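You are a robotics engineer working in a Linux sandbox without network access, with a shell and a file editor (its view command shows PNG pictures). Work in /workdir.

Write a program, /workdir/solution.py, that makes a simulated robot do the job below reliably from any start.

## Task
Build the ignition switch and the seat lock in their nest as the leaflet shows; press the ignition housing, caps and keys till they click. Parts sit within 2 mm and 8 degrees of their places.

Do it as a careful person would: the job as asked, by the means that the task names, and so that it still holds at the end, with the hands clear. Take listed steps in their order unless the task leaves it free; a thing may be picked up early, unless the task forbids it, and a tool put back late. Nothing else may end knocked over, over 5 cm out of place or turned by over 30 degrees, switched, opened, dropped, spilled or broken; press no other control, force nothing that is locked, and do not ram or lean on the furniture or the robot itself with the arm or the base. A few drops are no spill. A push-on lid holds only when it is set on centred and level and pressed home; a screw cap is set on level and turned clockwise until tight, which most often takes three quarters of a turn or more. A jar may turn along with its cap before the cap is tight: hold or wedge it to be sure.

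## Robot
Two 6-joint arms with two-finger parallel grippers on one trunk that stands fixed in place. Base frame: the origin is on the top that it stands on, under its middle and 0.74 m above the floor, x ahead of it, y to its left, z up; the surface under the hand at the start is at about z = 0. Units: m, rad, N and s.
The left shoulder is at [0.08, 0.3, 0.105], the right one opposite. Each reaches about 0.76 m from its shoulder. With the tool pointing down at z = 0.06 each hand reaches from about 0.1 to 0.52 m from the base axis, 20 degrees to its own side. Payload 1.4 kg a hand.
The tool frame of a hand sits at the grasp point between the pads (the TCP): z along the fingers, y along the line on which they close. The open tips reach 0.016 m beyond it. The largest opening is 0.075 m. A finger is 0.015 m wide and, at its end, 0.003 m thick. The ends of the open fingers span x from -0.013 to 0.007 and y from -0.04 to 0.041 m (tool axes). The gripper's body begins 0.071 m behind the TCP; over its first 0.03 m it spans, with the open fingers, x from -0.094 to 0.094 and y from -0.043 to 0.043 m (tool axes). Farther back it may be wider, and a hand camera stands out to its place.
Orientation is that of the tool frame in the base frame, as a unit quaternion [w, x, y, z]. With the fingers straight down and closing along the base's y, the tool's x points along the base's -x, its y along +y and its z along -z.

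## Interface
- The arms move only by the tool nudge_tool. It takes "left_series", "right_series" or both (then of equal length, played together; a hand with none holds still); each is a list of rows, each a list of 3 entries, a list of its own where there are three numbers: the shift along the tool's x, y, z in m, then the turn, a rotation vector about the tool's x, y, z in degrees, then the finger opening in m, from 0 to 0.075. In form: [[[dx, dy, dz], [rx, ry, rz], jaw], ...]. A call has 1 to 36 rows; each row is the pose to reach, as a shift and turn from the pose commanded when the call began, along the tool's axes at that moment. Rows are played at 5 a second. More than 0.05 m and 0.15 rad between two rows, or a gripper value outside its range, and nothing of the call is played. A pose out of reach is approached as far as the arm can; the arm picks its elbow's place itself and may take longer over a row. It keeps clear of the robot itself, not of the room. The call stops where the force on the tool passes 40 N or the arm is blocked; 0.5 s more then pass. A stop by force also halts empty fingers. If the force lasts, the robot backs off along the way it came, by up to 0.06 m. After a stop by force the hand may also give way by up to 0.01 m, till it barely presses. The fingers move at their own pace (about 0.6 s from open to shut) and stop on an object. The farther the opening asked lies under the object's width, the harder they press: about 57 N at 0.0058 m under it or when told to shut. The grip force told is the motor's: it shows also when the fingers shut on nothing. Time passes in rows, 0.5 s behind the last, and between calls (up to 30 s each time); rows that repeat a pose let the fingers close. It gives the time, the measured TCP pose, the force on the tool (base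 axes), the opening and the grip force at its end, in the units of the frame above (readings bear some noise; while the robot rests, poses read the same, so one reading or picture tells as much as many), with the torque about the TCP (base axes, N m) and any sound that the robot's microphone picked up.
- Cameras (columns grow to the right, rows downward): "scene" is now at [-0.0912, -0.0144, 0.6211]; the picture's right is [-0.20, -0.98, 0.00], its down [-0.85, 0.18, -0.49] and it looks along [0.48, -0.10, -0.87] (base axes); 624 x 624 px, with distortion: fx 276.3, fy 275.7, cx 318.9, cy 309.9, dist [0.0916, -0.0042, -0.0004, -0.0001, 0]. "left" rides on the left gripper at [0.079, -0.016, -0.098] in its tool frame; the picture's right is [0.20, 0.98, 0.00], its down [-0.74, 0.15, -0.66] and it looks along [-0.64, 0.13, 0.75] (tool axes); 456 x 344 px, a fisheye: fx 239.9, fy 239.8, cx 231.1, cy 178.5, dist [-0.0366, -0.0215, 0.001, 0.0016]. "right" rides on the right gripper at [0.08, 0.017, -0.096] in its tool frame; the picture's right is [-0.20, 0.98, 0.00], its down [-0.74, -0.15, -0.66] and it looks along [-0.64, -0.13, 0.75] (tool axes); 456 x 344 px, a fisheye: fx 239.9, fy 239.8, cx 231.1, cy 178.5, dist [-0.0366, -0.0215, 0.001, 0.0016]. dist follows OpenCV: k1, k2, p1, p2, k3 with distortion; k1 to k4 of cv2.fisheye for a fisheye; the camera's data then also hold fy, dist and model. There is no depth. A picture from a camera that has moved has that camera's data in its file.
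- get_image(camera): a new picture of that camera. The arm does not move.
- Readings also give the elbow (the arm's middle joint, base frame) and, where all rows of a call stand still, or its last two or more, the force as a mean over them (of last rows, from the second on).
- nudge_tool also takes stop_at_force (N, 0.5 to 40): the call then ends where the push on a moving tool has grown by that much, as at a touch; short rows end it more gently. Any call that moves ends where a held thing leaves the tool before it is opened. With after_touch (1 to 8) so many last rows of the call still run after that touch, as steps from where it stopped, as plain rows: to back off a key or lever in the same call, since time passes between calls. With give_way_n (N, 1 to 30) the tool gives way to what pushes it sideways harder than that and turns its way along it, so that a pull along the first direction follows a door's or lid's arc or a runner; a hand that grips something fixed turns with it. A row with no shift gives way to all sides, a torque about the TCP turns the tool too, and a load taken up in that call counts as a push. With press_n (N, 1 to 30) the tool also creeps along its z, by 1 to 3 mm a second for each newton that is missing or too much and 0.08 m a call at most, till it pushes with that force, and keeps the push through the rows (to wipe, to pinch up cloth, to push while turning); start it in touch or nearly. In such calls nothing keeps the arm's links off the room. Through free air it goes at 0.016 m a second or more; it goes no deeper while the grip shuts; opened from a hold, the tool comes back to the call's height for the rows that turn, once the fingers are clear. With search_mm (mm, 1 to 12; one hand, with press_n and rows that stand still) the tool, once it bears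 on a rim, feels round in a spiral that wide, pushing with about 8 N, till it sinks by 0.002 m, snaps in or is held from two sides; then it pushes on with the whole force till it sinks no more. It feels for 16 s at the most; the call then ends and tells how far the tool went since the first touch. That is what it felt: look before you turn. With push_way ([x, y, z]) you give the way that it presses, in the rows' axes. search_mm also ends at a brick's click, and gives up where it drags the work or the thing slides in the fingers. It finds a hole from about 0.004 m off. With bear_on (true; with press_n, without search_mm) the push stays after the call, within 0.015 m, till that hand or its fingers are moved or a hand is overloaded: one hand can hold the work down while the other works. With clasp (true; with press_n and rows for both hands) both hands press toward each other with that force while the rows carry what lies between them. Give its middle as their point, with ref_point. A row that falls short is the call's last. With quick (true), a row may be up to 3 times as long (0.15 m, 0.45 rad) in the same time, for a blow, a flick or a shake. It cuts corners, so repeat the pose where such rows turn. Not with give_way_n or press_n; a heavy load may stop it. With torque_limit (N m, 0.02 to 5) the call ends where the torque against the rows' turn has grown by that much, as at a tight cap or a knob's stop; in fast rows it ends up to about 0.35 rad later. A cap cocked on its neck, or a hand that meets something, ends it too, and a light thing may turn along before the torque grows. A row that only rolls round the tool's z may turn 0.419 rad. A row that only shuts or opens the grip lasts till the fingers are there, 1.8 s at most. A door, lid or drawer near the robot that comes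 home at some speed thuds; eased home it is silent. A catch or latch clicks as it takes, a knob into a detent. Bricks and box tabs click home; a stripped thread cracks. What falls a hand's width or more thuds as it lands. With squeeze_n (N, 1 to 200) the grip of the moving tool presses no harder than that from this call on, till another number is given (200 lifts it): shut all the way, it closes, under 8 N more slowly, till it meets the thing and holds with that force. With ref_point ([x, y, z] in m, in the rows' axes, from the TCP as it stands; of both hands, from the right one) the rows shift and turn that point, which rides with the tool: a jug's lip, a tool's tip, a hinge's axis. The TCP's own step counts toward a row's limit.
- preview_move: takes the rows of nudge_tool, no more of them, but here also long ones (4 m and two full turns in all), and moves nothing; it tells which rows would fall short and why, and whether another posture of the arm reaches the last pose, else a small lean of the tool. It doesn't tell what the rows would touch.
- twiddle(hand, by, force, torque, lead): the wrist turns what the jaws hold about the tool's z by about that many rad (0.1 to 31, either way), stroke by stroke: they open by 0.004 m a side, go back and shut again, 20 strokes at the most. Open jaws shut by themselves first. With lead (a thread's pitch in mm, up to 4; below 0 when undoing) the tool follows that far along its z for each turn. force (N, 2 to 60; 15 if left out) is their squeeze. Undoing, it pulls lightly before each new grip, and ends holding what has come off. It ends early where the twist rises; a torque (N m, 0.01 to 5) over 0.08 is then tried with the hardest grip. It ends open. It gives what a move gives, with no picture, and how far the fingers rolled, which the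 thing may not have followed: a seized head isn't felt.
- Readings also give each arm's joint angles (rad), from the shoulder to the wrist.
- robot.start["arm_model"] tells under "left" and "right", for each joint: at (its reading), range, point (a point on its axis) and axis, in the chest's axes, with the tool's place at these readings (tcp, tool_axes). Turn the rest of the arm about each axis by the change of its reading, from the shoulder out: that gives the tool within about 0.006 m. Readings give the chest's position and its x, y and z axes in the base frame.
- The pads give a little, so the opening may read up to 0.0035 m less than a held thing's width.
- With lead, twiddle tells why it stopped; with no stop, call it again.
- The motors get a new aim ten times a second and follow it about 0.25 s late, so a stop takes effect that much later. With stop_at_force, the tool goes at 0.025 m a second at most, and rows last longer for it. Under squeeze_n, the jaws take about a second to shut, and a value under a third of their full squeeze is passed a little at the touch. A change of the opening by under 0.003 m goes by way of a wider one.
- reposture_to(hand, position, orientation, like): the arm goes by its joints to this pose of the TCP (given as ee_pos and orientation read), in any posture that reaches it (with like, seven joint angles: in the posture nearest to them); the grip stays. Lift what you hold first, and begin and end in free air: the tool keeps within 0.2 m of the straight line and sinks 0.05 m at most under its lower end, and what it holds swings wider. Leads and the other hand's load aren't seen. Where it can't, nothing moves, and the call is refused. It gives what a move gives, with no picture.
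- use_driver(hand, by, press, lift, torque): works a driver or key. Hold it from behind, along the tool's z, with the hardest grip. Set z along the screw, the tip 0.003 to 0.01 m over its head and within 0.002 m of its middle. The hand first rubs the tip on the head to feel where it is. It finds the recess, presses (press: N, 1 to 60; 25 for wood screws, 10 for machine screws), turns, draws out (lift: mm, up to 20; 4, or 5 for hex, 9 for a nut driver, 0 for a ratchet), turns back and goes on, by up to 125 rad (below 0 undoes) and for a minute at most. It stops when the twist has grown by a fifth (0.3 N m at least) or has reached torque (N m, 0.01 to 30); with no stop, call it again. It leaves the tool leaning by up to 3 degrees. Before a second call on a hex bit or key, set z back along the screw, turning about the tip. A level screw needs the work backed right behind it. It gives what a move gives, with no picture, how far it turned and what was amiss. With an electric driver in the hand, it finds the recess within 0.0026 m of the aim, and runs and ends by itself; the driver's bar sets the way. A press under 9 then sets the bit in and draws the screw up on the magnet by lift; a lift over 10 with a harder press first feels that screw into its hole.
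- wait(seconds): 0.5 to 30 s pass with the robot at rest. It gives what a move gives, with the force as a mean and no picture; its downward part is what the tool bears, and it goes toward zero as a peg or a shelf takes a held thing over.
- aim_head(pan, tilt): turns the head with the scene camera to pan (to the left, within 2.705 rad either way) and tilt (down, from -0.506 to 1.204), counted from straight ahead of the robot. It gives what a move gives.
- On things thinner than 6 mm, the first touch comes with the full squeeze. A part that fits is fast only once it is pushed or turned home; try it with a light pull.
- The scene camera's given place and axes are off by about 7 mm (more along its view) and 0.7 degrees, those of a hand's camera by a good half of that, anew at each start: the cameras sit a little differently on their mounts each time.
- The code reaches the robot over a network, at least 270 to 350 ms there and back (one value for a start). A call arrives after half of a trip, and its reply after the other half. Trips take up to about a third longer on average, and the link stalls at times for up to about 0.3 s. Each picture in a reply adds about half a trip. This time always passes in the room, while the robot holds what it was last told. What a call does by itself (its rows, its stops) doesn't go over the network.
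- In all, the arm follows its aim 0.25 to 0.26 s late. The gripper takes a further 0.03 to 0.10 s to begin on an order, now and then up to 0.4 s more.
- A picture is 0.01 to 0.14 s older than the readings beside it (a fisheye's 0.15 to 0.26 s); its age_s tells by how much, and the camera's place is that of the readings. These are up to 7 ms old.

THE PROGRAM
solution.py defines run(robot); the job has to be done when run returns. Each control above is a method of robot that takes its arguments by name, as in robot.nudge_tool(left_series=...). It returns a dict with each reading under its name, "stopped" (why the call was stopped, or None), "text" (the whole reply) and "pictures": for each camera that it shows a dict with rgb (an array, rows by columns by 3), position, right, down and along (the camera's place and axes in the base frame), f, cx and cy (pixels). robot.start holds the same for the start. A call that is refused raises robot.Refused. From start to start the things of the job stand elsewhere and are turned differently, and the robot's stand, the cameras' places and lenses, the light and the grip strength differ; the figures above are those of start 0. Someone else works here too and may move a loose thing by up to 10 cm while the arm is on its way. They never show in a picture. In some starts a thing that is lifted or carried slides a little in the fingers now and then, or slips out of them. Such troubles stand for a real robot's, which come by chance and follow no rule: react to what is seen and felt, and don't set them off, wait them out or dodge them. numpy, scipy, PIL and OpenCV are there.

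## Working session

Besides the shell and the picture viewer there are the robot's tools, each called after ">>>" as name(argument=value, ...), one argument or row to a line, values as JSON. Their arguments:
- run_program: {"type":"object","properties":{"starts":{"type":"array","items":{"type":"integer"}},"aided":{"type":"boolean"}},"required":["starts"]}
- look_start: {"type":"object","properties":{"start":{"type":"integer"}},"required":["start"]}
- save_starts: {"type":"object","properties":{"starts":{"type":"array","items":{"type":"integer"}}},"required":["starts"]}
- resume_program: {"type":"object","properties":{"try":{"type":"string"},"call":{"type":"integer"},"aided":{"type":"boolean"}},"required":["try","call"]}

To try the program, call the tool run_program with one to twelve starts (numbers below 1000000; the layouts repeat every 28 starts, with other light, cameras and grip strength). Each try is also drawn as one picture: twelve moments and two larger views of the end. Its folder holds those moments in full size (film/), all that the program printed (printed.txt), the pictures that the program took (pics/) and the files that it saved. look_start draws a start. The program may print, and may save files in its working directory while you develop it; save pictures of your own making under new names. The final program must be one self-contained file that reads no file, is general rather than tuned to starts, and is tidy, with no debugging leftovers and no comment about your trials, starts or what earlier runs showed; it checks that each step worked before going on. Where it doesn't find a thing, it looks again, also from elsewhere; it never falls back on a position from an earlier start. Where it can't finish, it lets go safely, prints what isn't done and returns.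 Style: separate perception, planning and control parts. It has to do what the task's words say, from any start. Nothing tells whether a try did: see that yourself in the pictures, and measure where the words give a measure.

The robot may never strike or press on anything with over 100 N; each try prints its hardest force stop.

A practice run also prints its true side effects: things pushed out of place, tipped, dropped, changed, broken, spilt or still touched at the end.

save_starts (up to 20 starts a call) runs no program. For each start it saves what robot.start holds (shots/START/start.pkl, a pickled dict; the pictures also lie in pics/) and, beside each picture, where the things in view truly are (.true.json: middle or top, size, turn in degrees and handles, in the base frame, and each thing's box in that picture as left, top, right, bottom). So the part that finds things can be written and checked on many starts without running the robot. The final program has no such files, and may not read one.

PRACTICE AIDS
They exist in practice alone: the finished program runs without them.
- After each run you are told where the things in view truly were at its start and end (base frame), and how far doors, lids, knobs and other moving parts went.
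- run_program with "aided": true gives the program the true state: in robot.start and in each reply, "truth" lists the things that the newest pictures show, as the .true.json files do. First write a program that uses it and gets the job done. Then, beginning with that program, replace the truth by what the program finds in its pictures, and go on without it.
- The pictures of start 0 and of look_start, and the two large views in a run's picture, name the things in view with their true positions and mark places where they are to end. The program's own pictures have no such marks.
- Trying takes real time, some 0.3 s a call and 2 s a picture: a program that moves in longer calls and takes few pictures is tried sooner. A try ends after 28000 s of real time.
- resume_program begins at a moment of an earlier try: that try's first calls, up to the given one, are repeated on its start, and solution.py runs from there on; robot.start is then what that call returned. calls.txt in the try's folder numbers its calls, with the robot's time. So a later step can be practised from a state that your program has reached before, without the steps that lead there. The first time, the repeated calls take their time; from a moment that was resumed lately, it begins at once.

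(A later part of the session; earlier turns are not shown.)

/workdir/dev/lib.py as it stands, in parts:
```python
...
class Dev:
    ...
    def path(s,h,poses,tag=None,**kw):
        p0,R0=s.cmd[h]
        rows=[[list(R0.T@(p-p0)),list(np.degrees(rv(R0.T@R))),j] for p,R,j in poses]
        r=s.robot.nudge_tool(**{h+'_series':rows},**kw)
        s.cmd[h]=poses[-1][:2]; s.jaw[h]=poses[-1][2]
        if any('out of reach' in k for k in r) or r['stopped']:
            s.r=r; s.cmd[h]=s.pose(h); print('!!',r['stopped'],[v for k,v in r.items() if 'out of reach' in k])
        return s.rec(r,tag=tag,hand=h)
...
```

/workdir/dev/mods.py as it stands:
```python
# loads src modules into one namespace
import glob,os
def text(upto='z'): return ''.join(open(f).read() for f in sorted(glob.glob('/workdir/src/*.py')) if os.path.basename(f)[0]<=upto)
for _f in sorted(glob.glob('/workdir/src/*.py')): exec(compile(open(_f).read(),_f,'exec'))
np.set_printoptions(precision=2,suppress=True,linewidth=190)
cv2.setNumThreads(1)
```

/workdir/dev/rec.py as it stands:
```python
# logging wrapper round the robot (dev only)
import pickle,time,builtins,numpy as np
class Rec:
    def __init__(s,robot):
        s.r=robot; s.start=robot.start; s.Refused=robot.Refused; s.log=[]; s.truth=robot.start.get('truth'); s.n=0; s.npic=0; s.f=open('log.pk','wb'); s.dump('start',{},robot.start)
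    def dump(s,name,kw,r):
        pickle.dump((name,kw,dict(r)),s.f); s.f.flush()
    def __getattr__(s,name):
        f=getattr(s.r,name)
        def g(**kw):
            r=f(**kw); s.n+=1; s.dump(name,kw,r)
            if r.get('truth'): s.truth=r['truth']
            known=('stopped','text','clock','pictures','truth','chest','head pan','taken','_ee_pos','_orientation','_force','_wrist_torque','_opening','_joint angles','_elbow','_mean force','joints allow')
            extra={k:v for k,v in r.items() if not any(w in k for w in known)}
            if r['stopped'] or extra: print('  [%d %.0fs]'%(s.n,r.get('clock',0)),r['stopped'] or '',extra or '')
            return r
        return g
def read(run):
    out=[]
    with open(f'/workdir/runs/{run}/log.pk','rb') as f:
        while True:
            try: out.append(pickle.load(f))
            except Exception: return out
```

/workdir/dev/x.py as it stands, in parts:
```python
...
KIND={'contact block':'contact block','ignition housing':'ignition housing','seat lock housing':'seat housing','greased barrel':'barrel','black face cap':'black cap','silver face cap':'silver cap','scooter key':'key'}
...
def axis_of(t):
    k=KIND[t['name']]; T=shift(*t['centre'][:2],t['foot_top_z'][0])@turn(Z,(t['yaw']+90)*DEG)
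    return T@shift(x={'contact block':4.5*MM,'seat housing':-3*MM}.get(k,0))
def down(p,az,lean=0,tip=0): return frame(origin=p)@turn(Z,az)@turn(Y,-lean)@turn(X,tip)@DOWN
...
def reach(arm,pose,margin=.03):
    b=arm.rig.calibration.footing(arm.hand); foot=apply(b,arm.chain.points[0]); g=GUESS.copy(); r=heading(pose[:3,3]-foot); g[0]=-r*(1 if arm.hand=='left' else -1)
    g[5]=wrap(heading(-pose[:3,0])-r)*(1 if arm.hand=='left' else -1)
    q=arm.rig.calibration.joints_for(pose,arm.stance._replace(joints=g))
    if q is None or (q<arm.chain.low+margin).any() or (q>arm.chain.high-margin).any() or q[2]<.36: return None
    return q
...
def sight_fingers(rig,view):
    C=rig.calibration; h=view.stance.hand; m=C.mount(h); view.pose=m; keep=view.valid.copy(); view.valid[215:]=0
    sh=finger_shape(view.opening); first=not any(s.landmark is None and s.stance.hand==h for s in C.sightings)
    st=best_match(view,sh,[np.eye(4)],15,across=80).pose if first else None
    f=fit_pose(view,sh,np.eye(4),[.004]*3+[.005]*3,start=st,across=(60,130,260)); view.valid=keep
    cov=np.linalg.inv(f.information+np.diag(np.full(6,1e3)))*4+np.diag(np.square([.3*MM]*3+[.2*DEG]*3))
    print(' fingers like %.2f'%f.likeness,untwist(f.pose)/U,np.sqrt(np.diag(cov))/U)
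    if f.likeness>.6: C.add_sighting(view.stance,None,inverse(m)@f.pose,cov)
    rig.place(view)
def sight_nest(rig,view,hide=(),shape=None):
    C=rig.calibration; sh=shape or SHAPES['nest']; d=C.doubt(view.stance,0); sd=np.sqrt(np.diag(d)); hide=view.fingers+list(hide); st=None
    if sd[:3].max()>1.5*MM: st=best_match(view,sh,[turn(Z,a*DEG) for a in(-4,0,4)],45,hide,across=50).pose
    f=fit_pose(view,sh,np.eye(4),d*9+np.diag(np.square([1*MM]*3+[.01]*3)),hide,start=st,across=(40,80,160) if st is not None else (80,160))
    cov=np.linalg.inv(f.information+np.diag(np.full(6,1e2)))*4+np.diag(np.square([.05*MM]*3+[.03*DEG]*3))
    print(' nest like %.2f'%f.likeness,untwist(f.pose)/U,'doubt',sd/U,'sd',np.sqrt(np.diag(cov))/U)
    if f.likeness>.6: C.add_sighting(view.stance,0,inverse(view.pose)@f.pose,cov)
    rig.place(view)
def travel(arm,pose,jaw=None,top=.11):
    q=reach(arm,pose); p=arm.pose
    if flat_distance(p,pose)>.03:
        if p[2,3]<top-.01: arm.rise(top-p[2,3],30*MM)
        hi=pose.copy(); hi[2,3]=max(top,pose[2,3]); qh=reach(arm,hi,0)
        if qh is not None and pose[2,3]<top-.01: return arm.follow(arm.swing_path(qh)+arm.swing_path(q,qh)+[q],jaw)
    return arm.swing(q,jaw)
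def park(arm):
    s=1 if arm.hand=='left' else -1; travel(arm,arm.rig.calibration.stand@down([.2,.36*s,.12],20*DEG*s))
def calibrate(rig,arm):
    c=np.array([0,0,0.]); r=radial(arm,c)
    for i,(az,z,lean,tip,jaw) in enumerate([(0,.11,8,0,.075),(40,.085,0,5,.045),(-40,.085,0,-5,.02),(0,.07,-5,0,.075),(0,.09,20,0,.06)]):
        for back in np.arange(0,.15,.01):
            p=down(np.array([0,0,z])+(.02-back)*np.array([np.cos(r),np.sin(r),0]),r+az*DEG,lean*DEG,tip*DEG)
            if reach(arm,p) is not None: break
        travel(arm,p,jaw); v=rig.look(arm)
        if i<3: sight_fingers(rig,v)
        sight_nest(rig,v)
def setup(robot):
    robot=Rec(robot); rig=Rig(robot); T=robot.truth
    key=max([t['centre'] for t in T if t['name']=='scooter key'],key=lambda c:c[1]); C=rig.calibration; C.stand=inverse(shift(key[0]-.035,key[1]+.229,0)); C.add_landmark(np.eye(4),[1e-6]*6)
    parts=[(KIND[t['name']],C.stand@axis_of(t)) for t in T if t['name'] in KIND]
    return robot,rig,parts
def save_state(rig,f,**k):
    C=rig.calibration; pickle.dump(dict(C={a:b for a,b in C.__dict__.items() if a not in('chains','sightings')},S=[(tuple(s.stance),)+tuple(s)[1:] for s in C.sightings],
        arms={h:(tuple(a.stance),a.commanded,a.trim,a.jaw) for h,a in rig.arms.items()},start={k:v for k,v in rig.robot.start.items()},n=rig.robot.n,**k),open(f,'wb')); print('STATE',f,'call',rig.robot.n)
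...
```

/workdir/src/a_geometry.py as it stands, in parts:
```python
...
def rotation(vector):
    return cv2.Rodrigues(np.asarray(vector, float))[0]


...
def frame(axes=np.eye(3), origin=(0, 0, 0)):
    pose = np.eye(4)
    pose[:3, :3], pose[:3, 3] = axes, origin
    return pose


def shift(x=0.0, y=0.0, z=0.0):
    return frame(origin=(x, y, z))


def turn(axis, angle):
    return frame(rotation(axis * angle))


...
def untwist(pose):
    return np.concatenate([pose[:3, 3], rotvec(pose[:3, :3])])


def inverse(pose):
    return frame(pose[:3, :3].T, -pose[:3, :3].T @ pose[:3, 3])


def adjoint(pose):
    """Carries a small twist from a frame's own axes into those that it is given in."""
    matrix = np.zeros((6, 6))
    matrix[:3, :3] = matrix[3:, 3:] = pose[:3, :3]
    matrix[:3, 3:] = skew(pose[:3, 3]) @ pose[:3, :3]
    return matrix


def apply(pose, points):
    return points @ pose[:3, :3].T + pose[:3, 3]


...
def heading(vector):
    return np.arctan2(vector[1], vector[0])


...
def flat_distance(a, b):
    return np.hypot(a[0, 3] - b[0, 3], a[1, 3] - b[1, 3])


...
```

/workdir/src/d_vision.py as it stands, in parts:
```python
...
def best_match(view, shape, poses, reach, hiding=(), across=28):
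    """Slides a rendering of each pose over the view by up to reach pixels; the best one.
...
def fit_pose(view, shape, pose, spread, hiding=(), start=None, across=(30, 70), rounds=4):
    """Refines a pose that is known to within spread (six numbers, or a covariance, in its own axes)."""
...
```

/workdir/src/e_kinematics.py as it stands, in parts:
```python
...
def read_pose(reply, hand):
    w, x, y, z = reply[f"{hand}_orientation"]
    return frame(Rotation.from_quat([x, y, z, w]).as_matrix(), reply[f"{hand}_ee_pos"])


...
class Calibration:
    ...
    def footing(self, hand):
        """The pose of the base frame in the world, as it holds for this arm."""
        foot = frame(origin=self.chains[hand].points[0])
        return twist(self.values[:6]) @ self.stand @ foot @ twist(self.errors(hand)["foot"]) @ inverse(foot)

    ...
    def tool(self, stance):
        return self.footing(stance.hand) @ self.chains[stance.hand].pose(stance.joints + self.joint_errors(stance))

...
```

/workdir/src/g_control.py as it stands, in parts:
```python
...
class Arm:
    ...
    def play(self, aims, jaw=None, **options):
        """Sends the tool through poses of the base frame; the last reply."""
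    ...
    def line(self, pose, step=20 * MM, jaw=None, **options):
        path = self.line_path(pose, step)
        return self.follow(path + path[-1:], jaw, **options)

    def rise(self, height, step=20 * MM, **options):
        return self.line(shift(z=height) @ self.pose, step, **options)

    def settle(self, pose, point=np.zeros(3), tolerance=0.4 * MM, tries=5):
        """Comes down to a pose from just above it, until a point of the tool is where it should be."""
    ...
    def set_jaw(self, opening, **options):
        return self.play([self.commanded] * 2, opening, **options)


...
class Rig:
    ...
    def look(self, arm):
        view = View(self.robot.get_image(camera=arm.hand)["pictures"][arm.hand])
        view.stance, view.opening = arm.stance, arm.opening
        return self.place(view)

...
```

>>> run_program(
  starts=[0,3,2],
  aided=true,
)

```text
start 0: the program ran to its end; ended at 145 s after 84 calls; force stops 0; side effects: none; picture: runs/009_start0/film.png
truly, at the start (base frame, m): contact block middle [0.387, -0.18, 0.01], turned 18.0 degrees; seat lock housing middle [0.256, -0.431, 0.015], turned -177.0 degrees; greased barrel middle [0.188, 0.0, 0.017], turned 46.0 degrees; greased barrel middle [0.369, -0.058, 0.017], turned 121.0 degrees; ignition housing middle [0.177, 0.218, 0.015], turned -167.0 degrees; black face cap middle [0.34, 0.027, 0.008], turned 103.0 degrees; silver face cap middle [0.324, -0.226, 0.008], turned 14.0 degrees; scooter key middle [0.333, -0.331, 0.031], turned -90.0 degrees; scooter key middle [0.333, -0.373, 0.031], turned -90.0 degrees; stock carton middle [0.65, 0.38, 0.045], turned -84.0 degrees; leaflet middle [0.585, -0.039, 0.133], turned -90.0 degrees; stock carton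 middle [0.66, -0.57, 0.045], turned -94.0 degrees
truly, at the end (base frame, m): contact block middle [0.387, -0.18, 0.01], turned 18.0 degrees; seat lock housing middle [0.256, -0.431, 0.015], turned -177.0 degrees; greased barrel middle [0.188, 0.0, 0.017], turned 46.0 degrees; greased barrel middle [0.369, -0.058, 0.017], turned 121.0 degrees; ignition housing middle [0.177, 0.218, 0.015], turned -167.0 degrees; black face cap middle [0.34, 0.027, 0.008], turned 103.0 degrees; silver face cap middle [0.324, -0.226, 0.008], turned 14.0 degrees; scooter key middle [0.333, -0.331, 0.031], turned -90.0 degrees; scooter key middle [0.333, -0.373, 0.031], turned -90.0 degrees; leaflet middle [0.585, -0.039, 0.133], turned -90.0 degrees
4] [ 1.1 -0.4 -1.3  0.1  1.   2.5]
   settle [-0.51 -0.3  -0.71] [-0.8  3.1 -6.6  5.3 -0.2  3.3] [ 0.3  2.7 -7.9  5.4  0.8  5.8]
   settle [0.73 0.52 0.09] [ 0.8 -4.6  6.1 -3.3  0.1 -5.8] [ 1.1 -2.  -1.7  2.   0.9  0. ]
   settle [-0.04  0.34 -0.03] [-1.8 -0.9  1.1 -0.1 -0.1  5.3] [-0.7 -2.8 -0.6  2.   0.8  5.3]
   settle [-0.67  0.1   0.18] [-1.3  0.9 -0.6 -1.6 -0.4 -3.6] [-1.9 -1.9 -1.3  0.4  0.3  1.7]
  down6 [ 0.39 -1.21  0.66  0.06  0.2   0.16]
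  down12 [-0.08 -1.17  0.85  0.   -0.08  0.07]
target 5
  plain [-0.16  0.16  0.61 -0.11 -0.39  0.32]
   settle [-0.82  0.02 -1.5 ] [ 3.8  0.9 -7.3  6.2  2.   1.3] [ 1.9 -1.  -8.6  6.5  2.3  3. ]
   settle [0.25 0.28 1.49] [-2.  -0.3  6.  -6.1 -3.1  2.3] [-0.1 -1.2 -2.6  0.5 -0.8  5.3]
   settle [-0.27 -1.19 -1.16] [ 3.1  3.2 -8.6  5.9  1.9  2.3] [  3.1   2.  -11.2   6.4   1.2   7.6]
   settle [-0.34  1.61  1.93] [-4.5  1.1  6.7 -4.8 -0.7 -4.7] [-1.4  3.1 -4.5  1.6  0.5  2.8]
   settle [-0.47 -0.21  0.38] [-1.1 -0.8  2.  -4.7 -1.   1.3] [-2.5  2.3 -2.5 -3.1 -0.5  4.2]
  down6 [ 0.88 -0.54  2.42 -0.26  0.09  0.51]
  down12 [ 1.43 -0.65  1.92  0.2   0.11  0.4 ]
target 6
  plain [ 0.67  1.03  3.01 -0.3  -0.03  0.21]
   settle [-0.06  1.7  -1.01] [-1.  -2.8  0.4  4.3 -0.1 -1.6] [-3.6 -0.6 -2.1  1.2 -0.6  2.6]
   settle [ 0.26 -0.98 -1.96] [ 2.  -2.1 -5.3  4.7 -0.6  3.2] [-1.5 -2.7 -7.3  5.9 -1.1  5.7]
   settle [ 0.18 -0.24 -0.22] [ 2.9  1.4 -2.9  2.7  3.  -4. ] [  1.3  -1.3 -10.2   8.6   1.9   1.8]
   settle [-0.17  0.24  1.44] [-2.7  1.6  4.  -4.5 -4.1 -0.9] [-1.4  0.3 -6.2  4.1 -2.2  0.9]
   settle [-0.7   0.89  0.66] [-0.6  0.3  1.9 -2.4  4.8 -2.9] [-2.   0.5 -4.3  1.7  2.6 -2. ]
  down6 [-0.28 -1.56  0.79  0.18 -0.03 -0.24]
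  down12 [-0.19 -0.12  1.25  0.11  0.    0.23]
 nest like 0.84 [-0.22  1.33 -0.23  0.04 -0.05  0.17] doubt [0.28 0.27 0.25 0.1  0.12 0.08] sd [0.09 0.07 0.13 0.16 0.2  0.08]
target 7
  plain [-1.52 -0.39  0.15 -0.05 -0.1  -0.09]
   settle [-0.04 -0.43  0.2 ] [ 3.2  5.  -5.8  5.4 -1.3  3.5] [  1.2   5.5 -10.1   7.1   1.2   1.4]
   settle [ 0.14 -0.59 -1.27] [ 1.4 -1.3 -3.6  3.2  0.1  1.8] [  2.6   4.3 -13.7  10.3   1.3   3.2]
   settle [-0.5   0.39  1.27] [-3.  -0.7  6.2 -7.7 -3.4 -4.1] [-0.4  3.6 -7.5  2.6 -2.  -0.9]
   settle [0.62 0.3  0.76] [-0.2 -1.3  5.1 -2.1 -0.1  6.8] [-0.6  2.3 -2.4  0.5 -2.1  6. ]
   settle [-0.29  0.98 -2.01] [-0.7 -3.2 -4.   6.7  4.1 -2.2] [-1.3 -0.9 -6.4  7.2  1.9  3.8]
  down6 [-0.72 -0.36 -0.1   0.14  0.14  0.23]
  down12 [ 1.07 -0.53 -0.49  0.17  0.18  0.05]

start 3: the program ran to its end; ended at 149 s after 84 calls; force stops 0; side effects: none; picture: runs/009_start3/film.png
truly, at the start (base frame, m): contact block middle [0.287, 0.284, 0.01], turned 173.0 degrees; seat lock housing middle [0.166, 0.048, 0.015], turned -179.0 degrees; greased barrel middle [0.336, 0.079, 0.017], turned 47.0 degrees; greased barrel middle [0.315, 0.192, 0.017], turned -34.0 degrees; ignition housing middle [0.198, 0.107, 0.015], turned -29.0 degrees; black face cap middle [0.399, -0.028, 0.008], turned 63.0 degrees; silver face cap middle [0.436, 0.115, 0.008], turned -92.0 degrees; scooter key middle [0.333, -0.281, 0.031], turned -90.0 degrees; scooter key middle [0.333, -0.323, 0.031], turned -90.0 degrees; stock carton middle [0.65, 0.43, 0.045], turned -84.0 degrees; leaflet middle [0.585, 0.004, 0.133], turned -88.0 degrees; stock carton middle [0.66, -0.52, 0.045], turned -94.0 degrees
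truly, at the end (base frame, m): contact block middle [0.287, 0.284, 0.01], turned 173.0 degrees; seat lock housing middle [0.166, 0.048, 0.015], turned -179.0 degrees; greased barrel middle [0.336, 0.079, 0.017], turned 47.0 degrees; greased barrel middle [0.315, 0.192, 0.017], turned -34.0 degrees; ignition housing middle [0.198, 0.107, 0.015], turned -29.0 degrees; black face cap middle [0.399, -0.028, 0.008], turned 63.0 degrees; silver face cap middle [0.436, 0.115, 0.008], turned -92.0 degrees; scooter key middle [0.333, -0.281, 0.031], turned -90.0 degrees; scooter key middle [0.333, -0.323, 0.031], turned -90.0 degrees; leaflet middle [0.585, 0.004, 0.133], turned -88.0 degrees
] [ 4.2 -0.8 -2.7  3.1  0.1  2.9] [  1.    4.  -11.2   9.5  -0.4   1. ]
   settle [-1.55  1.76  1.91] [-7.9  2.8  4.4 -4.4 -1.9 -1.1] [-6.9  6.8 -6.8  5.1 -2.3 -0. ]
   settle [ 0.7  -0.74 -1.96] [ 4.8 -4.6 -2.3  3.   3.8  1. ] [-2.1  2.2 -9.1  8.1  1.5  1. ]
   settle [ 1.14 -0.49 -1.42] [ 1.4 -4.  -0.1  2.8 -3.   4. ] [-0.6 -1.8 -9.2 10.9 -1.6  4.9]
  down6 [ 0.74  0.27  0.13 -0.05  0.23  0.5 ]
  down12 [ 1.19 -0.25 -1.26  0.09  0.1  -0.  ]
target 5
  plain [ 3.53  1.24 -1.93 -0.26  0.35  0.47]
   settle [-1.5   0.34  3.26] [ 1.1  5.8  4.9 -7.2  1.8  0.5] [ 0.4  4.1 -4.4  3.7  0.3  5.4]
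   settle [-1.33  0.2   0.25] [ -3.2   2.1  -2.1   0.1  -1.6 -10.5] [-2.8  6.2 -6.5  3.8 -1.3 -5.1]
   settle [-1.38 -0.88  0.48] [-0.1  2.6 -1.9 -5.   2.8  2.4] [-2.9  8.9 -8.4 -1.2  1.5 -2.7]
   settle [ 0.01 -0.25 -0.53] [ 0.4  4.8 -8.1  7.7  0.5  3.6] [ -2.5  13.6 -16.5   6.5   2.    0.9]
   settle [1.78 0.27 0.62] [ 1.9 -4.2  8.1 -3.1 -2.7  2.5] [-0.6  9.4 -8.4  3.4 -0.7  3.4]
  down6 [ 0.29 -0.07  2.56 -0.13  0.35  0.5 ]
  down12 [-0.19  0.    1.04 -0.05 -0.01  0.19]
target 6
  plain [-1.59  0.37  1.39  0.1   0.04 -0.09]
   settle [ 0.75  0.06 -3.19] [-0.1 -7.2 -2.   5.4 -2.5 -1.8] [ -0.7   2.2 -10.5   8.8  -3.2   1.6]
   settle [-0.56  0.11 -0.77] [-0.8  0.4 -3.8  3.1  2.   3.4] [ -1.5   2.6 -14.3  11.8  -1.2   4.9]
   settle [-1.24 -0.38 -1.12] [ -0.8   5.3 -12.5   7.6  -0.   -8.6] [ -2.3   7.9 -26.8  19.5  -1.2  -3.7]
   settle [-0.17  0.32  4.78] [ -0.7   6.6   9.8 -10.6  -0.1  -1.6] [ -3.   14.6 -17.    8.8  -1.3  -5.3]
   settle [ 0.36 -0.06 -1.12] [-0.8 -7.8  6.6 -4.9 -2.1  5.4] [ -3.7   6.8 -10.4   4.   -3.4   0.1]
  down6 [-0.45 -1.53  1.91 -0.16  0.25  0.28]
  down12 [-1.56 -1.17 -0.32 -0.31 -0.26  0.38]
 nest like 0.85 [ 0.18  0.34  0.18 -0.04 -0.09 -0.1 ] doubt [0.29 0.27 0.28 0.09 0.11 0.08] sd [0.09 0.07 0.11 0.14 0.18 0.07]
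target 7
  plain [-1.06 -0.47 -0.92 -0.08  0.    0.26]
   settle [0.05 1.02 0.57] [ 3.6  1.6 -0.2  6.6  5.   0.8] [ -0.2   8.4 -10.6  10.6   1.6   0.9]
   settle [ 0.66 -0.12 -3.02] [ -0.3 -12.4   6.   -3.5  -3.8   0.7] [-0.5 -4.  -4.6  7.1 -2.2  1.5]
   settle [-0.95 -1.6   0.55] [ 1.1  5.1 -6.  -1.3  1.   4.7] [  0.6   1.1 -10.6   5.8  -1.2   6.2]
   settle [ 0.58 -0.19  2.96] [ 1.3  7.6  1.2 -1.3 -1.  -1.3] [ 1.9  8.7 -9.4  4.5 -2.2  4.9]
   settle [-2.28  0.05 -0.92] [-4.3  3.9 -9.8  3.4 -0.8 -8.3] [ -2.4  12.6 -19.1   7.9  -3.   -3.4]
  down6 [-1.28  0.21  0.53 -0.18  0.16 -0.17]
  down12 [-0.57  0.75 -1.33 -0.23  0.08  0.12]

start 2: the program ran to its end; ended at 148 s after 84 calls; force stops 0; side effects: none; picture: runs/009_start2/film.png
truly, at the start (base frame, m): contact block middle [0.128, -0.039, 0.01], turned 64.0 degrees; seat lock housing middle [0.37, -0.18, 0.015], turned -51.0 degrees; greased barrel middle [0.014, 0.177, 0.017], turned -120.0 degrees; greased barrel middle [0.389, 0.05, 0.017], turned 139.0 degrees; ignition housing middle [0.165, 0.129, 0.015], turned 80.0 degrees; black face cap middle [0.278, -0.111, 0.008], turned -128.0 degrees; silver face cap middle [0.271, 0.152, 0.008], turned 87.0 degrees; scooter key middle [0.283, -0.231, 0.031], turned -90.0 degrees; scooter key middle [0.283, -0.273, 0.031], turned -90.0 degrees; stock carton middle [0.6, 0.48, 0.045], turned -84.0 degrees; stock carton middle [0.61, -0.47, 0.045], turned -94.0 degrees; leaflet middle [0.549, 0.045, 0.133], turned -85.0 degrees
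truly, at the end (base frame, m): contact block middle [0.128, -0.039, 0.01], turned 64.0 degrees; seat lock housing middle [0.37, -0.18, 0.015], turned -51.0 degrees; greased barrel middle [0.014, 0.177, 0.017], turned -120.0 degrees; greased barrel middle [0.389, 0.05, 0.017], turned 139.0 degrees; ignition housing middle [0.165, 0.129, 0.015], turned 80.0 degrees; black face cap middle [0.278, -0.111, 0.008], turned -128.0 degrees; silver face cap middle [0.271, 0.152, 0.008], turned 87.0 degrees; scooter key middle [0.283, -0.231, 0.031], turned -90.0 degrees; leaflet middle [0.549, 0.045, 0.133], turned -85.0 degrees; stock carton middle [0.6, 0.48, 0.045], turned -84.0 degrees
0.2 -1.8  2.1 -1.7  1.1 -3.8] [ 0.6 -0.8 -3.2  1.4  3.  -0.3]
   settle [ 0.43 -0.52  1.02] [ 1.   2.4  0.9 -2.1 -1.8  1. ] [ 1.5  1.5 -2.3 -0.6  1.2  0.7]
   settle [-0.9   0.03 -0.85] [-1.2  2.1 -6.4  4.9  1.8 -1.2] [ 0.3  3.6 -8.7  4.3  3.  -0.5]
   settle [-0.46  0.72  0.59] [-2.   1.5  0.7  0.4  0.2 -2. ] [-1.6  5.1 -8.   4.7  3.2 -2.5]
   settle [ 0.07  0.29 -0.25] [-0.5 -6.8  8.  -6.9  0.4  2.9] [-2.1 -1.7  0.  -2.2  3.6  0.4]
  down6 [ 0.14 -0.35  0.22 -0.13  0.21  0.44]
  down12 [ 0.02 -0.33  0.29 -0.03 -0.21  0.13]
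target 5
  plain [ 1.52 -0.6   1.04  0.09  0.06  0.37]
   settle [0.46 0.43 1.69] [ 1.7  1.4  4.4 -1.3 -3.9  0.2] [-0.4 -0.4  4.4 -3.5 -0.3  0.6]
   settle [-0.3  -0.36 -1.18] [-0.5 -2.  -2.4  0.8 -0.1  2.2] [-0.9 -2.3  1.9 -2.7 -0.4  2.8]
   settle [-0.99  0.46 -0.08] [-2.3  1.8 -2.4  1.9  1.7 -0.7] [-3.2 -0.6 -0.5 -0.7  1.3  2.1]
   settle [ 0.37 -1.79 -1.19] [ 4.3  2.3 -8.2  3.8  1.9  2.2] [ 1.1  1.8 -8.7  3.1  3.2  4.3]
   settle [0.58 1.06 1.94] [-0.6  1.9  5.6 -1.1 -2.1 -4.8] [ 0.5  3.7 -3.   1.9  1.1 -0.4]
  down6 [ 0.88  0.12  1.92 -0.15  0.02 -0.15]
  down12 [ 0.43  0.53  1.48 -0.11  0.15 -0.12]
target 6
  plain [ 1.3   0.59  1.61 -0.06  0.11 -0.22]
   settle [-1.72 -0.39 -1.81] [-0.6 -1.2 -6.3  1.5  1.5  1.7] [-0.1  2.4 -9.3  3.4  2.6  1.3]
   settle [-0.81 -0.66  0.71] [-1.8  3.4 -2.6 -1.6 -1.9  2.6] [ -2.    5.9 -12.    1.9   0.7   3.9]
   settle [ 1.05  1.03 -0.64] [ 1.4 -3.   2.6  3.4  0.5 -4.5] [-0.6  2.9 -9.3  5.2  1.2 -0.6]
   settle [1.17 0.27 2.18] [ 1.8  2.5  5.6 -2.3  0.3  4.6] [ 1.2  5.3 -3.7  2.9  1.5  4. ]
   settle [-1.74  0.74  0.22] [-4.1  0.3  0.2 -1.6  1.7 -0.6] [-2.9  5.6 -3.5  1.3  3.2  3.4]
  down6 [ 0.43 -1.28  1.21  0.31  0.26  0.03]
  down12 [-0.12 -1.98  2.86  0.18  0.25  0.06]
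 nest like 0.84 [ 0.51 -0.06 -0.3   0.03 -0.23  0.04] doubt [0.31 0.31 0.25 0.1  0.12 0.09] sd [0.08 0.07 0.12 0.15 0.2  0.07]
target 7
  plain [-1.93 -0.92  2.78  0.02  0.05  0.66]
   settle [ 0.22  0.16 -0.27] [ 3.9 -4.6  5.9 -2.8 -3.   0.8] [ 1.   1.1  2.4 -1.5  0.2  4.2]
   settle [-0.51 -0.51 -2.16] [-0.8 -2.7 -4.9  2.4 -1.1 -1.8] [ 0.2 -1.6 -2.5  0.9 -0.9  2.5]
   settle [0.2  1.09 0.1 ] [ 1.5 -2.5  4.   0.1  5.8 -1.7] [ 1.7 -4.1  1.5  1.   4.9  0.8]
   settle [ 0.29 -0.69  0.74] [-0.1  2.1 -0.1 -1.6 -3.4  3.3] [ 1.6 -2.   1.4 -0.5  1.6  4.1]
   settle [-0.15  0.68 -0.4 ] [-1.8 -3.4  3.8 -1.3 -1.1  0.2] [-0.2 -5.3  5.3 -1.8  0.5  4.3]
  down6 [ 0.65 -0.83  2.15  0.02  0.23  0.  ]
  down12 [1.88 0.05 1.97 0.16 0.27 0.33]
```

```bash
cd /workdir/runs; head -24 009_start0/printed.txt | cut -c1-220; grep -h -A0 "nest like\|fingers" 009_start3/printed.txt 009_start2/printed.txt| cut -c1-220; head -30 009_start0/calls.txt
```

```text
 fingers like 0.57 [ 5.21  0.24  5.05  0.14 -0.24 -0.02] [0.35 0.33 0.41 0.35 0.31 0.43]
 nest like 0.21 [-11.54  23.6    5.39   1.06   8.84   2.83] doubt [24.88 24.61  9.82  2.49  2.54  2.71] sd [0.49 0.3  0.76 0.74 0.75 0.34]
 fingers like 0.64 [ 5.01  0.28  5.33  0.3  -0.2   0.01] [0.34 0.31 0.41 0.25 0.28 0.34]
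 nest like 0.87 [-0.71 -7.89  2.24 -0.42  3.37  2.05] doubt [23.99 23.79  9.21  2.51  2.52  2.72] sd [0.07 0.07 0.13 0.14 0.24 0.05]
 fingers like 0.71 [ 0.62  0.26 -1.22  0.08 -0.31  0.04] [0.35 0.3  0.45 0.21 0.25 0.27]
 nest like 0.85 [-2.01 -0.79 -0.27  0.14  0.06 -0.02] doubt [1.49 1.32 0.61 0.26 0.35 0.47] sd [0.09 0.07 0.15 0.16 0.24 0.07]
 nest like 0.87 [-0.41  0.16  0.21  0.04 -0.3   0.12] doubt [0.6  0.6  0.46 0.16 0.21 0.11] sd [0.07 0.06 0.12 0.15 0.23 0.06]
 nest like 0.90 [ 0.29  0.57 -0.69  0.13  0.3  -0.02] doubt [1.29 1.18 1.06 0.27 0.27 0.17] sd [0.1  0.07 0.13 0.14 0.17 0.09]
STATE s0.pkl call 11
  [12 0s]  {'every row is in reach': ''}
every row is in reach
target 0
  plain [ 0.84  0.23 -1.11 -0.01  0.11 -0.2 ]
   settle [-2.15  1.38  1.  ] [-3.6  1.6  1.5 -4.7 -0.7  1.5] [-3.6  1.6  1.5 -4.7 -0.7  1.5]
   settle [ 1.62 -0.96 -0.7 ] [ 5.3 -0.6 -1.8  3.9  0.9  4.4] [ 1.7  1.  -0.3 -0.8  0.2  5.9]
   settle [-1.22  1.45 -0.49] [-5.2  1.8 -4.   5.5 -0.5 -5.4] [-3.5  2.8 -4.3  4.7 -0.3  0.5]
   settle [-0.51 -1.4  -0.48] [ 1.4  1.1 -4.2 -1.1 -0.3  1.6] [-2.1  3.9 -8.5  3.6 -0.5  2.1]
   settle [ 1.03 -1.28 -0.07] [ 5.1 -0.8  0.7 -1.4  1.   1.5] [ 3.   3.  -7.8  2.2  0.5  3.6]
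  down6 [-0.41  0.65 -0.16 -0.04 -0.01  0.51]
  down12 [-0.32  0.81  1.91 -0.15 -0.07  0.25]
 nest like 0.88 [ 0.23  0.56  0.13 -0.02  0.04  0.02] doubt [0.43 0.42 0.33 0.13 0.15 0.09] sd [0.07 0.07 0.12 0.13 0.22 0.06]
target 1
  plain [-0.68  4.25 -0.4   0.2  -0.32 -0.29]
   settle [-1.36  2.53 -0.69] [-6.3 -0.8 -1.2  3.6  0.  -2.3] [-3.3  2.3 -9.1  5.8  0.5  1.3]
 fingers like 0.64 [-2.07 -2.15 -3.04  0.3  -0.43 -0.19] [0.35 0.32 0.41 0.38 0.42 0.44]
 nest like 0.89 [ 5.76 -2.65 -0.07 -1.13 -1.45  0.34] doubt [24.48 24.52  9.39  2.52  2.51  2.71] sd [0.09 0.07 0.15 0.15 0.21 0.07]
 fingers like 0.73 [-0.24  0.01  0.28  0.14  0.09 -0.17] [0.36 0.3  0.44 0.28 0.34 0.39]
 nest like 0.86 [-0.75 -0.1   0.8  -0.01  0.33  0.23] doubt [0.96 1.18 0.97 0.31 0.33 0.27] sd [0.07 0.07 0.12 0.13 0.23 0.05]
 fingers like 0.80 [ 0.96  0.32 -1.55  0.02  0.18 -0.53] [0.38 0.31 0.47 0.22 0.28 0.29]
 nest like 0.84 [-0.34 -0.18  0.28  0.06  0.32  0.31] doubt [1.11 0.73 0.42 0.17 0.28 0.28] sd [0.1  0.07 0.14 0.16 0.21 0.08]
 nest like 0.87 [-0.47  0.39  0.12 -0.04 -0.04  0.15] doubt [0.35 0.35 0.33 0.12 0.16 0.1 ] sd [0.08 0.06 0.12 0.14 0.21 0.06]
 nest like 0.90 [-0.26 -0.69  0.08 -0.24  0.01  0.16] doubt [0.83 0.91 0.59 0.2  0.2  0.14] sd [0.09 0.07 0.12 0.13 0.15 0.08]
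--
 nest like 0.87 [-0.77  0.34  0.09  0.05  0.26  0.26] doubt [0.52 0.48 0.34 0.12 0.15 0.1 ] sd [0.07 0.07 0.12 0.12 0.22 0.06]
--
 nest like 0.85 [ 0.44 -0.18 -0.04  0.04 -0.14 -0.04] doubt [0.31 0.31 0.25 0.09 0.11 0.08] sd [0.09 0.07 0.12 0.14 0.17 0.08]
--
 nest like 0.85 [ 0.18  0.34  0.18 -0.04 -0.09 -0.1 ] doubt [0.29 0.27 0.28 0.09 0.11 0.08] sd [0.09 0.07 0.11 0.14 0.18 0.07]
--
 fingers like 0.68 [ 2.76  1.96 -3.1   0.44  0.03  0.04] [0.33 0.32 0.39 0.37 0.36 0.43]
 nest like 0.87 [  4.52 -13.69   0.63  -2.32   0.57  -0.29] doubt [24.32 24.93  9.51  2.57  2.46  2.71] sd [0.1  0.08 0.17 0.16 0.26 0.08]
 fingers like 0.58 [-0.04 -0.05 -0.23  0.27 -0.35 -0.27] [0.37 0.31 0.5  0.31 0.37 0.45]
 nest like 0.84 [-0.59  0.51  1.42  0.01  0.41  0.29] doubt [1.02 1.34 1.09 0.35 0.39 0.29] sd [0.08 0.08 0.15 0.15 0.27 0.06]
 fingers like 0.86 [ 1.02  0.31 -1.87  0.03  0.09 -0.65] [0.39 0.31 0.5  0.22 0.27 0.3 ]
 nest like 0.84 [ 0.56  0.82 -0.18  0.32 -0.25  0.28] doubt [1.16 0.7  0.44 0.19 0.31 0.31] sd [0.1  0.07 0.15 0.17 0.23 0.08]
 nest like 0.84 [-0.27 -0.22 -0.1   0.06 -0.22  0.14] doubt [0.36 0.34 0.33 0.13 0.17 0.1 ] sd [0.08 0.07 0.13 0.14 0.25 0.06]
 nest like 0.88 [0.11 1.09 0.76 0.   0.14 0.09] doubt [0.66 0.99 0.57 0.2  0.2  0.12] sd [0.09 0.08 0.14 0.13 0.18 0.08]
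--
 nest like 0.81 [ 0.59  0.17  0.1   0.03 -0.16 -0.09] doubt [0.57 0.5  0.33 0.13 0.16 0.11] sd [0.07 0.08 0.15 0.15 0.27 0.06]
--
 nest like 0.84 [-0.73  0.71 -0.08  0.1  -0.15  0.18] doubt [0.28 0.3  0.25 0.1  0.12 0.07] sd [0.09 0.07 0.12 0.14 0.2  0.07]
--
 nest like 0.84 [ 0.51 -0.06 -0.3   0.03 -0.23  0.04] doubt [0.31 0.31 0.25 0.1  0.12 0.09] sd [0.08 0.07 0.12 0.15 0.2  0.07]
1 2.3 s nudge_tool
2 4.8 s nudge_tool
3 5.0 s get_image
4 8.1 s nudge_tool
5 8.4 s get_image
6 12.8 s nudge_tool
7 13.1 s get_image
8 16.3 s nudge_tool
9 16.6 s get_image
10 18.9 s nudge_tool
11 19.2 s get_image
12 19.9 s preview_move
13 22.3 s nudge_tool
14 24.1 s nudge_tool
15 26.0 s nudge_tool
16 27.8 s nudge_tool
17 29.6 s nudge_tool
18 31.4 s nudge_tool
19 33.0 s nudge_tool
20 34.6 s nudge_tool
21 35.0 s get_image
22 36.8 s nudge_tool
23 39.6 s nudge_tool
24 41.4 s nudge_tool
25 43.3 s nudge_tool
26 45.1 s nudge_tool
27 46.9 s nudge_tool
28 48.7 s nudge_tool
29 50.3 s nudge_tool
30 51.7 s nudge_tool
```

```bash
cd /workdir; cat >> dev/x.py <<'EOF'

import builtins,sys
_dbg=None
def print(*a,**k):
    global _dbg
    if _dbg is None: _dbg=open('dbg.txt','w') if '/runs/' in os.getcwd() else sys.stdout
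    builtins.print(*a,file=_dbg,flush=True)
import mods,rec; mods.print=print; rec.print=print
TIP={'contact block':7.5,'ignition housing':9.5,'seat housing':14.5,'barrel':25,'black cap':5,'silver cap':5,'key':36}
WID={'contact block':39,'ignition housing':28,'seat housing':22,'barrel':15,'black cap':28,'silver cap':24,'key':6}
SYM={'contact block':1,'ignition housing':2,'seat housing':1,'barrel':2,'black cap':24,'silver cap':24,'key':2}
I,S=32*MM,-42*MM
STEPS=[('contact block',shift(0,I,6.8*MM),12),('ignition housing',shift(0,I,20.8*MM),31),('seat housing',shift(0,S,6.8*MM),12),('barrel',shift(0,I,21*MM),49.8),('barrel',shift(0,S,7*MM),35.8),
  ('black cap',shift(0,I,42.3*MM),55),('silver cap',shift(0,S,29*MM),41),('key',shift(0,I,29*MM),58),('key',shift(0,S,15*MM),44)]
def grasps(kind):
    azs=(90,270) if kind=='contact block' else (0,180) if kind=='key' else range(0,360,15)
    for lean in(0,10,20):
        for az in azs: yield lean,shift(x=-4.5*MM if kind=='contact block' else 0,z=TIP[kind]*MM)@down([0,0,0],az*DEG,lean*DEG)@shift(x=-1*MM,z=-16*MM)
def choose(rig,kind,pose,home):
    best=None
    for arm in rig.arms.values():
        for lean,g in grasps(kind):
            if best and best[0]<lean*.1: continue
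            q=reach(arm,pose@g,.06)
            if q is None or reach(arm,shift(z=.05)@pose@g) is None: continue
            for k in range(SYM[kind]):
                h=home@turn(Z,2*np.pi*k/SYM[kind]); p=reach(arm,h@g,.1)
                if p is None or reach(arm,shift(z=.05)@h@g) is None: continue
                c=lean*.1+.2*(q[5]**2+p[5]**2)+max(0,.9-p[2])+max(0,.7-q[2])
                if best is None or c<best[0]: best=(c,arm,g,h)
    return best
def truth_of(rig,kind,near,stand0):
    c=[stand0@axis_of(t) for t in rig.robot.truth if KIND.get(t['name'])==kind]; tl=[t['tilt'] for t in rig.robot.truth if KIND.get(t['name'])==kind]
    if not c: return None
    i=np.argmin([flat_distance(T,near) for T in c]); return c[i],tl[i]
def locate(rig,view,kind,pose):
    sh=SHAPES[kind]; m=best_match(view,sh,[pose],16,view.fingers); c=apply(m.pose,sh.middle)-view.eye; p=frame(origin=c*(pose[2,3]-m.pose[2,3])/c[2])@m.pose
    f=fit_pose(view,sh,p,[.004,.004,.001,.01,.01,1e-4 if 'cap' in kind else .05],view.fingers,across=(40,80))
    print(' locate',kind,'score %.2f like %.2f'%(m.score,f.likeness),untwist(inverse(pose)@f.pose)/U); return f.pose
def in_hand(rig,view,kind,held,spread=(2.5,.6,2,1,4,5)):
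    A=adjoint(frame(held[:3,:3].T)); cov=A*(np.array(spread)*U)**2@A.T
    if 'cap' in kind: cov[5]=cov[:,5]=0; cov[5,5]=1e-8
    # turn about the grip rather than about the foot
    B=adjoint(shift(z=(TIP[kind]+4)*MM)); cov=B@cov@B.T
    f=fit_pose(view,SHAPES[kind],view.tool@held,cov,view.fingers,across=(40,80)); new=inverse(view.tool)@f.pose
    print(' in hand like %.2f'%f.likeness,(adjoint(frame(held[:3,:3]))@untwist(inverse(held)@new))/U,'sd',np.sqrt(np.diag(np.linalg.inv(f.information+np.linalg.inv(cov))))/U); return new
def pick(rig,arm,kind,pose,g,squeeze=200):
    other=[a for a in rig.arms.values() if a is not arm][0]
    if np.linalg.norm(other.pose[:2,3]-apply(rig.calibration.stand,np.array([.2,.36*(1 if other.hand=='left' else -1),0]))[:2])>.05: park(other)
    jaw=(WID[kind]+18)*MM
    travel(arm,shift(z=.045)@pose@g,jaw); v=rig.look(arm)
    t=truth_of(rig,kind,pose,rig.calibration.stand)
    if t is not None and flat_distance(t[0],pose)>.01:
        print(' MOVED'); return t[0]
    pose=locate(rig,v,kind,pose) if kind!='key' else pose
    pose=frame(rotation(Z*heading(pose[:3,0])),pose[:3,3])
    arm.settle(shift(z=(SHAPES[kind].high[2]-TIP[kind]*MM+.004))@pose@g,tolerance=1.2*MM,tries=2); arm.line(pose@g,8*MM)
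    print(' at grasp',untwist(inverse(pose@g)@arm.pose)/U)
    held=inverse(arm.pose)@pose; arm.set_jaw(0,squeeze_n=squeeze); print(' grip',arm.opening,rig.reply[arm.hand+'_grasp_force'])
    c=apply(held,np.array([-4.5*MM if kind=='contact block' else 0,0,TIP[kind]*MM])); held=shift(y=-c[1])@held
    arm.rise(.05,12*MM); v=rig.look(arm); return v,in_hand(rig,v,kind,held)
def over(rig,arm,kind,held,home,rim,done):
    at=lambda gap:shift(z=(rim+gap)*MM-home[2,3])@home@inverse(held)
    travel(arm,at(14),top=.125); v=rig.look(arm); held=in_hand(rig,v,kind,held,(1,.4,1,.7,2,3))
    sight_nest(rig,v,[Body(SHAPES[kind],v.tool@held)]+done)
    arm.settle(at(2.5),held[:3,3],.6*MM,4); return held
def where(arm,held,home): return untwist(inverse(home)@arm.pose@held)/U
def press(arm,held,home,n=1,**k):
    r=arm.play([arm.commanded]*n,push_way=list(arm.commanded[:3,:3].T@arm.rig.calibration.footing(arm.hand)[:3,:3].T@-Z),**k); print(' press',k,where(arm,held,home),'F',arm.force,'t',r['clock']); return r
def check(rig,arm,kind,home):
    v=rig.look(arm); t=truth_of(rig,kind,home,rig.calibration.stand)
    print(' TRUTH',kind,None if t is None else (untwist(inverse(home)@t[0])/U,t[1])); return v
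EOF
cat > solution.py <<'EOF'
import sys; sys.path.insert(0,'/workdir/dev')
from x import *
def run(robot):
    robot,rig,parts=setup(robot)
    L,R=rig.arms['left'],rig.arms['right']
    park(L); calibrate(rig,R); park(R); calibrate(rig,L); done=[]
    for i,(kind,home,rim) in enumerate(STEPS):
        save_state(rig,'s%d.pkl'%i,parts=parts)
        opts=[(choose(rig,kind,p,home),j) for j,(k,p) in enumerate(parts) if k==kind]; opts=[o for o in opts if o[0]]
        if not opts: print('no plan',kind); return
        (c,arm,g,h),j=min(opts,key=lambda o:o[0][0]); pose=parts.pop(j)[1]; print('==',kind,arm.hand,c)
        r=pick(rig,arm,kind,pose,g)
        if not isinstance(r,tuple):
            c,arm,g,h=choose(rig,kind,r,home); r=pick(rig,arm,kind,r,g)
        v,held=r; held=over(rig,arm,kind,held,h,rim,done); print(' over',where(arm,held,h)); save_state(rig,'o%d.pkl'%i,parts=parts,held=held,h=h,hand=arm.hand)
        r=press(arm,held,h,2,press_n=12,search_mm=4)
        if i==0: print(r['text'])
        arm.play([arm.commanded]*3); print(' still',where(arm,held,h),arm.force)
        check(rig,arm,kind,h)
        if kind not in('barrel',): r=press(arm,held,h,15,press_n=25); check(rig,arm,kind,h)
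        arm.set_jaw((WID[kind]+12)*MM); print(' open',where(arm,held,h),arm.force); arm.commanded=read_pose(rig.reply,arm.hand); arm.rise(.045,12*MM); check(rig,arm,kind,h)
        done.append(Body(SHAPES[kind],h))
EOF
sed -i 's/if i<3: sight_fingers(rig,v)/if jaw>.07: sight_fingers(rig,v)/; s/if f.likeness>.6: C.add_sighting(view.stance,None/if f.likeness>.45: C.add_sighting(view.stance,None/' dev/x.py
```

```text
(no output)
```

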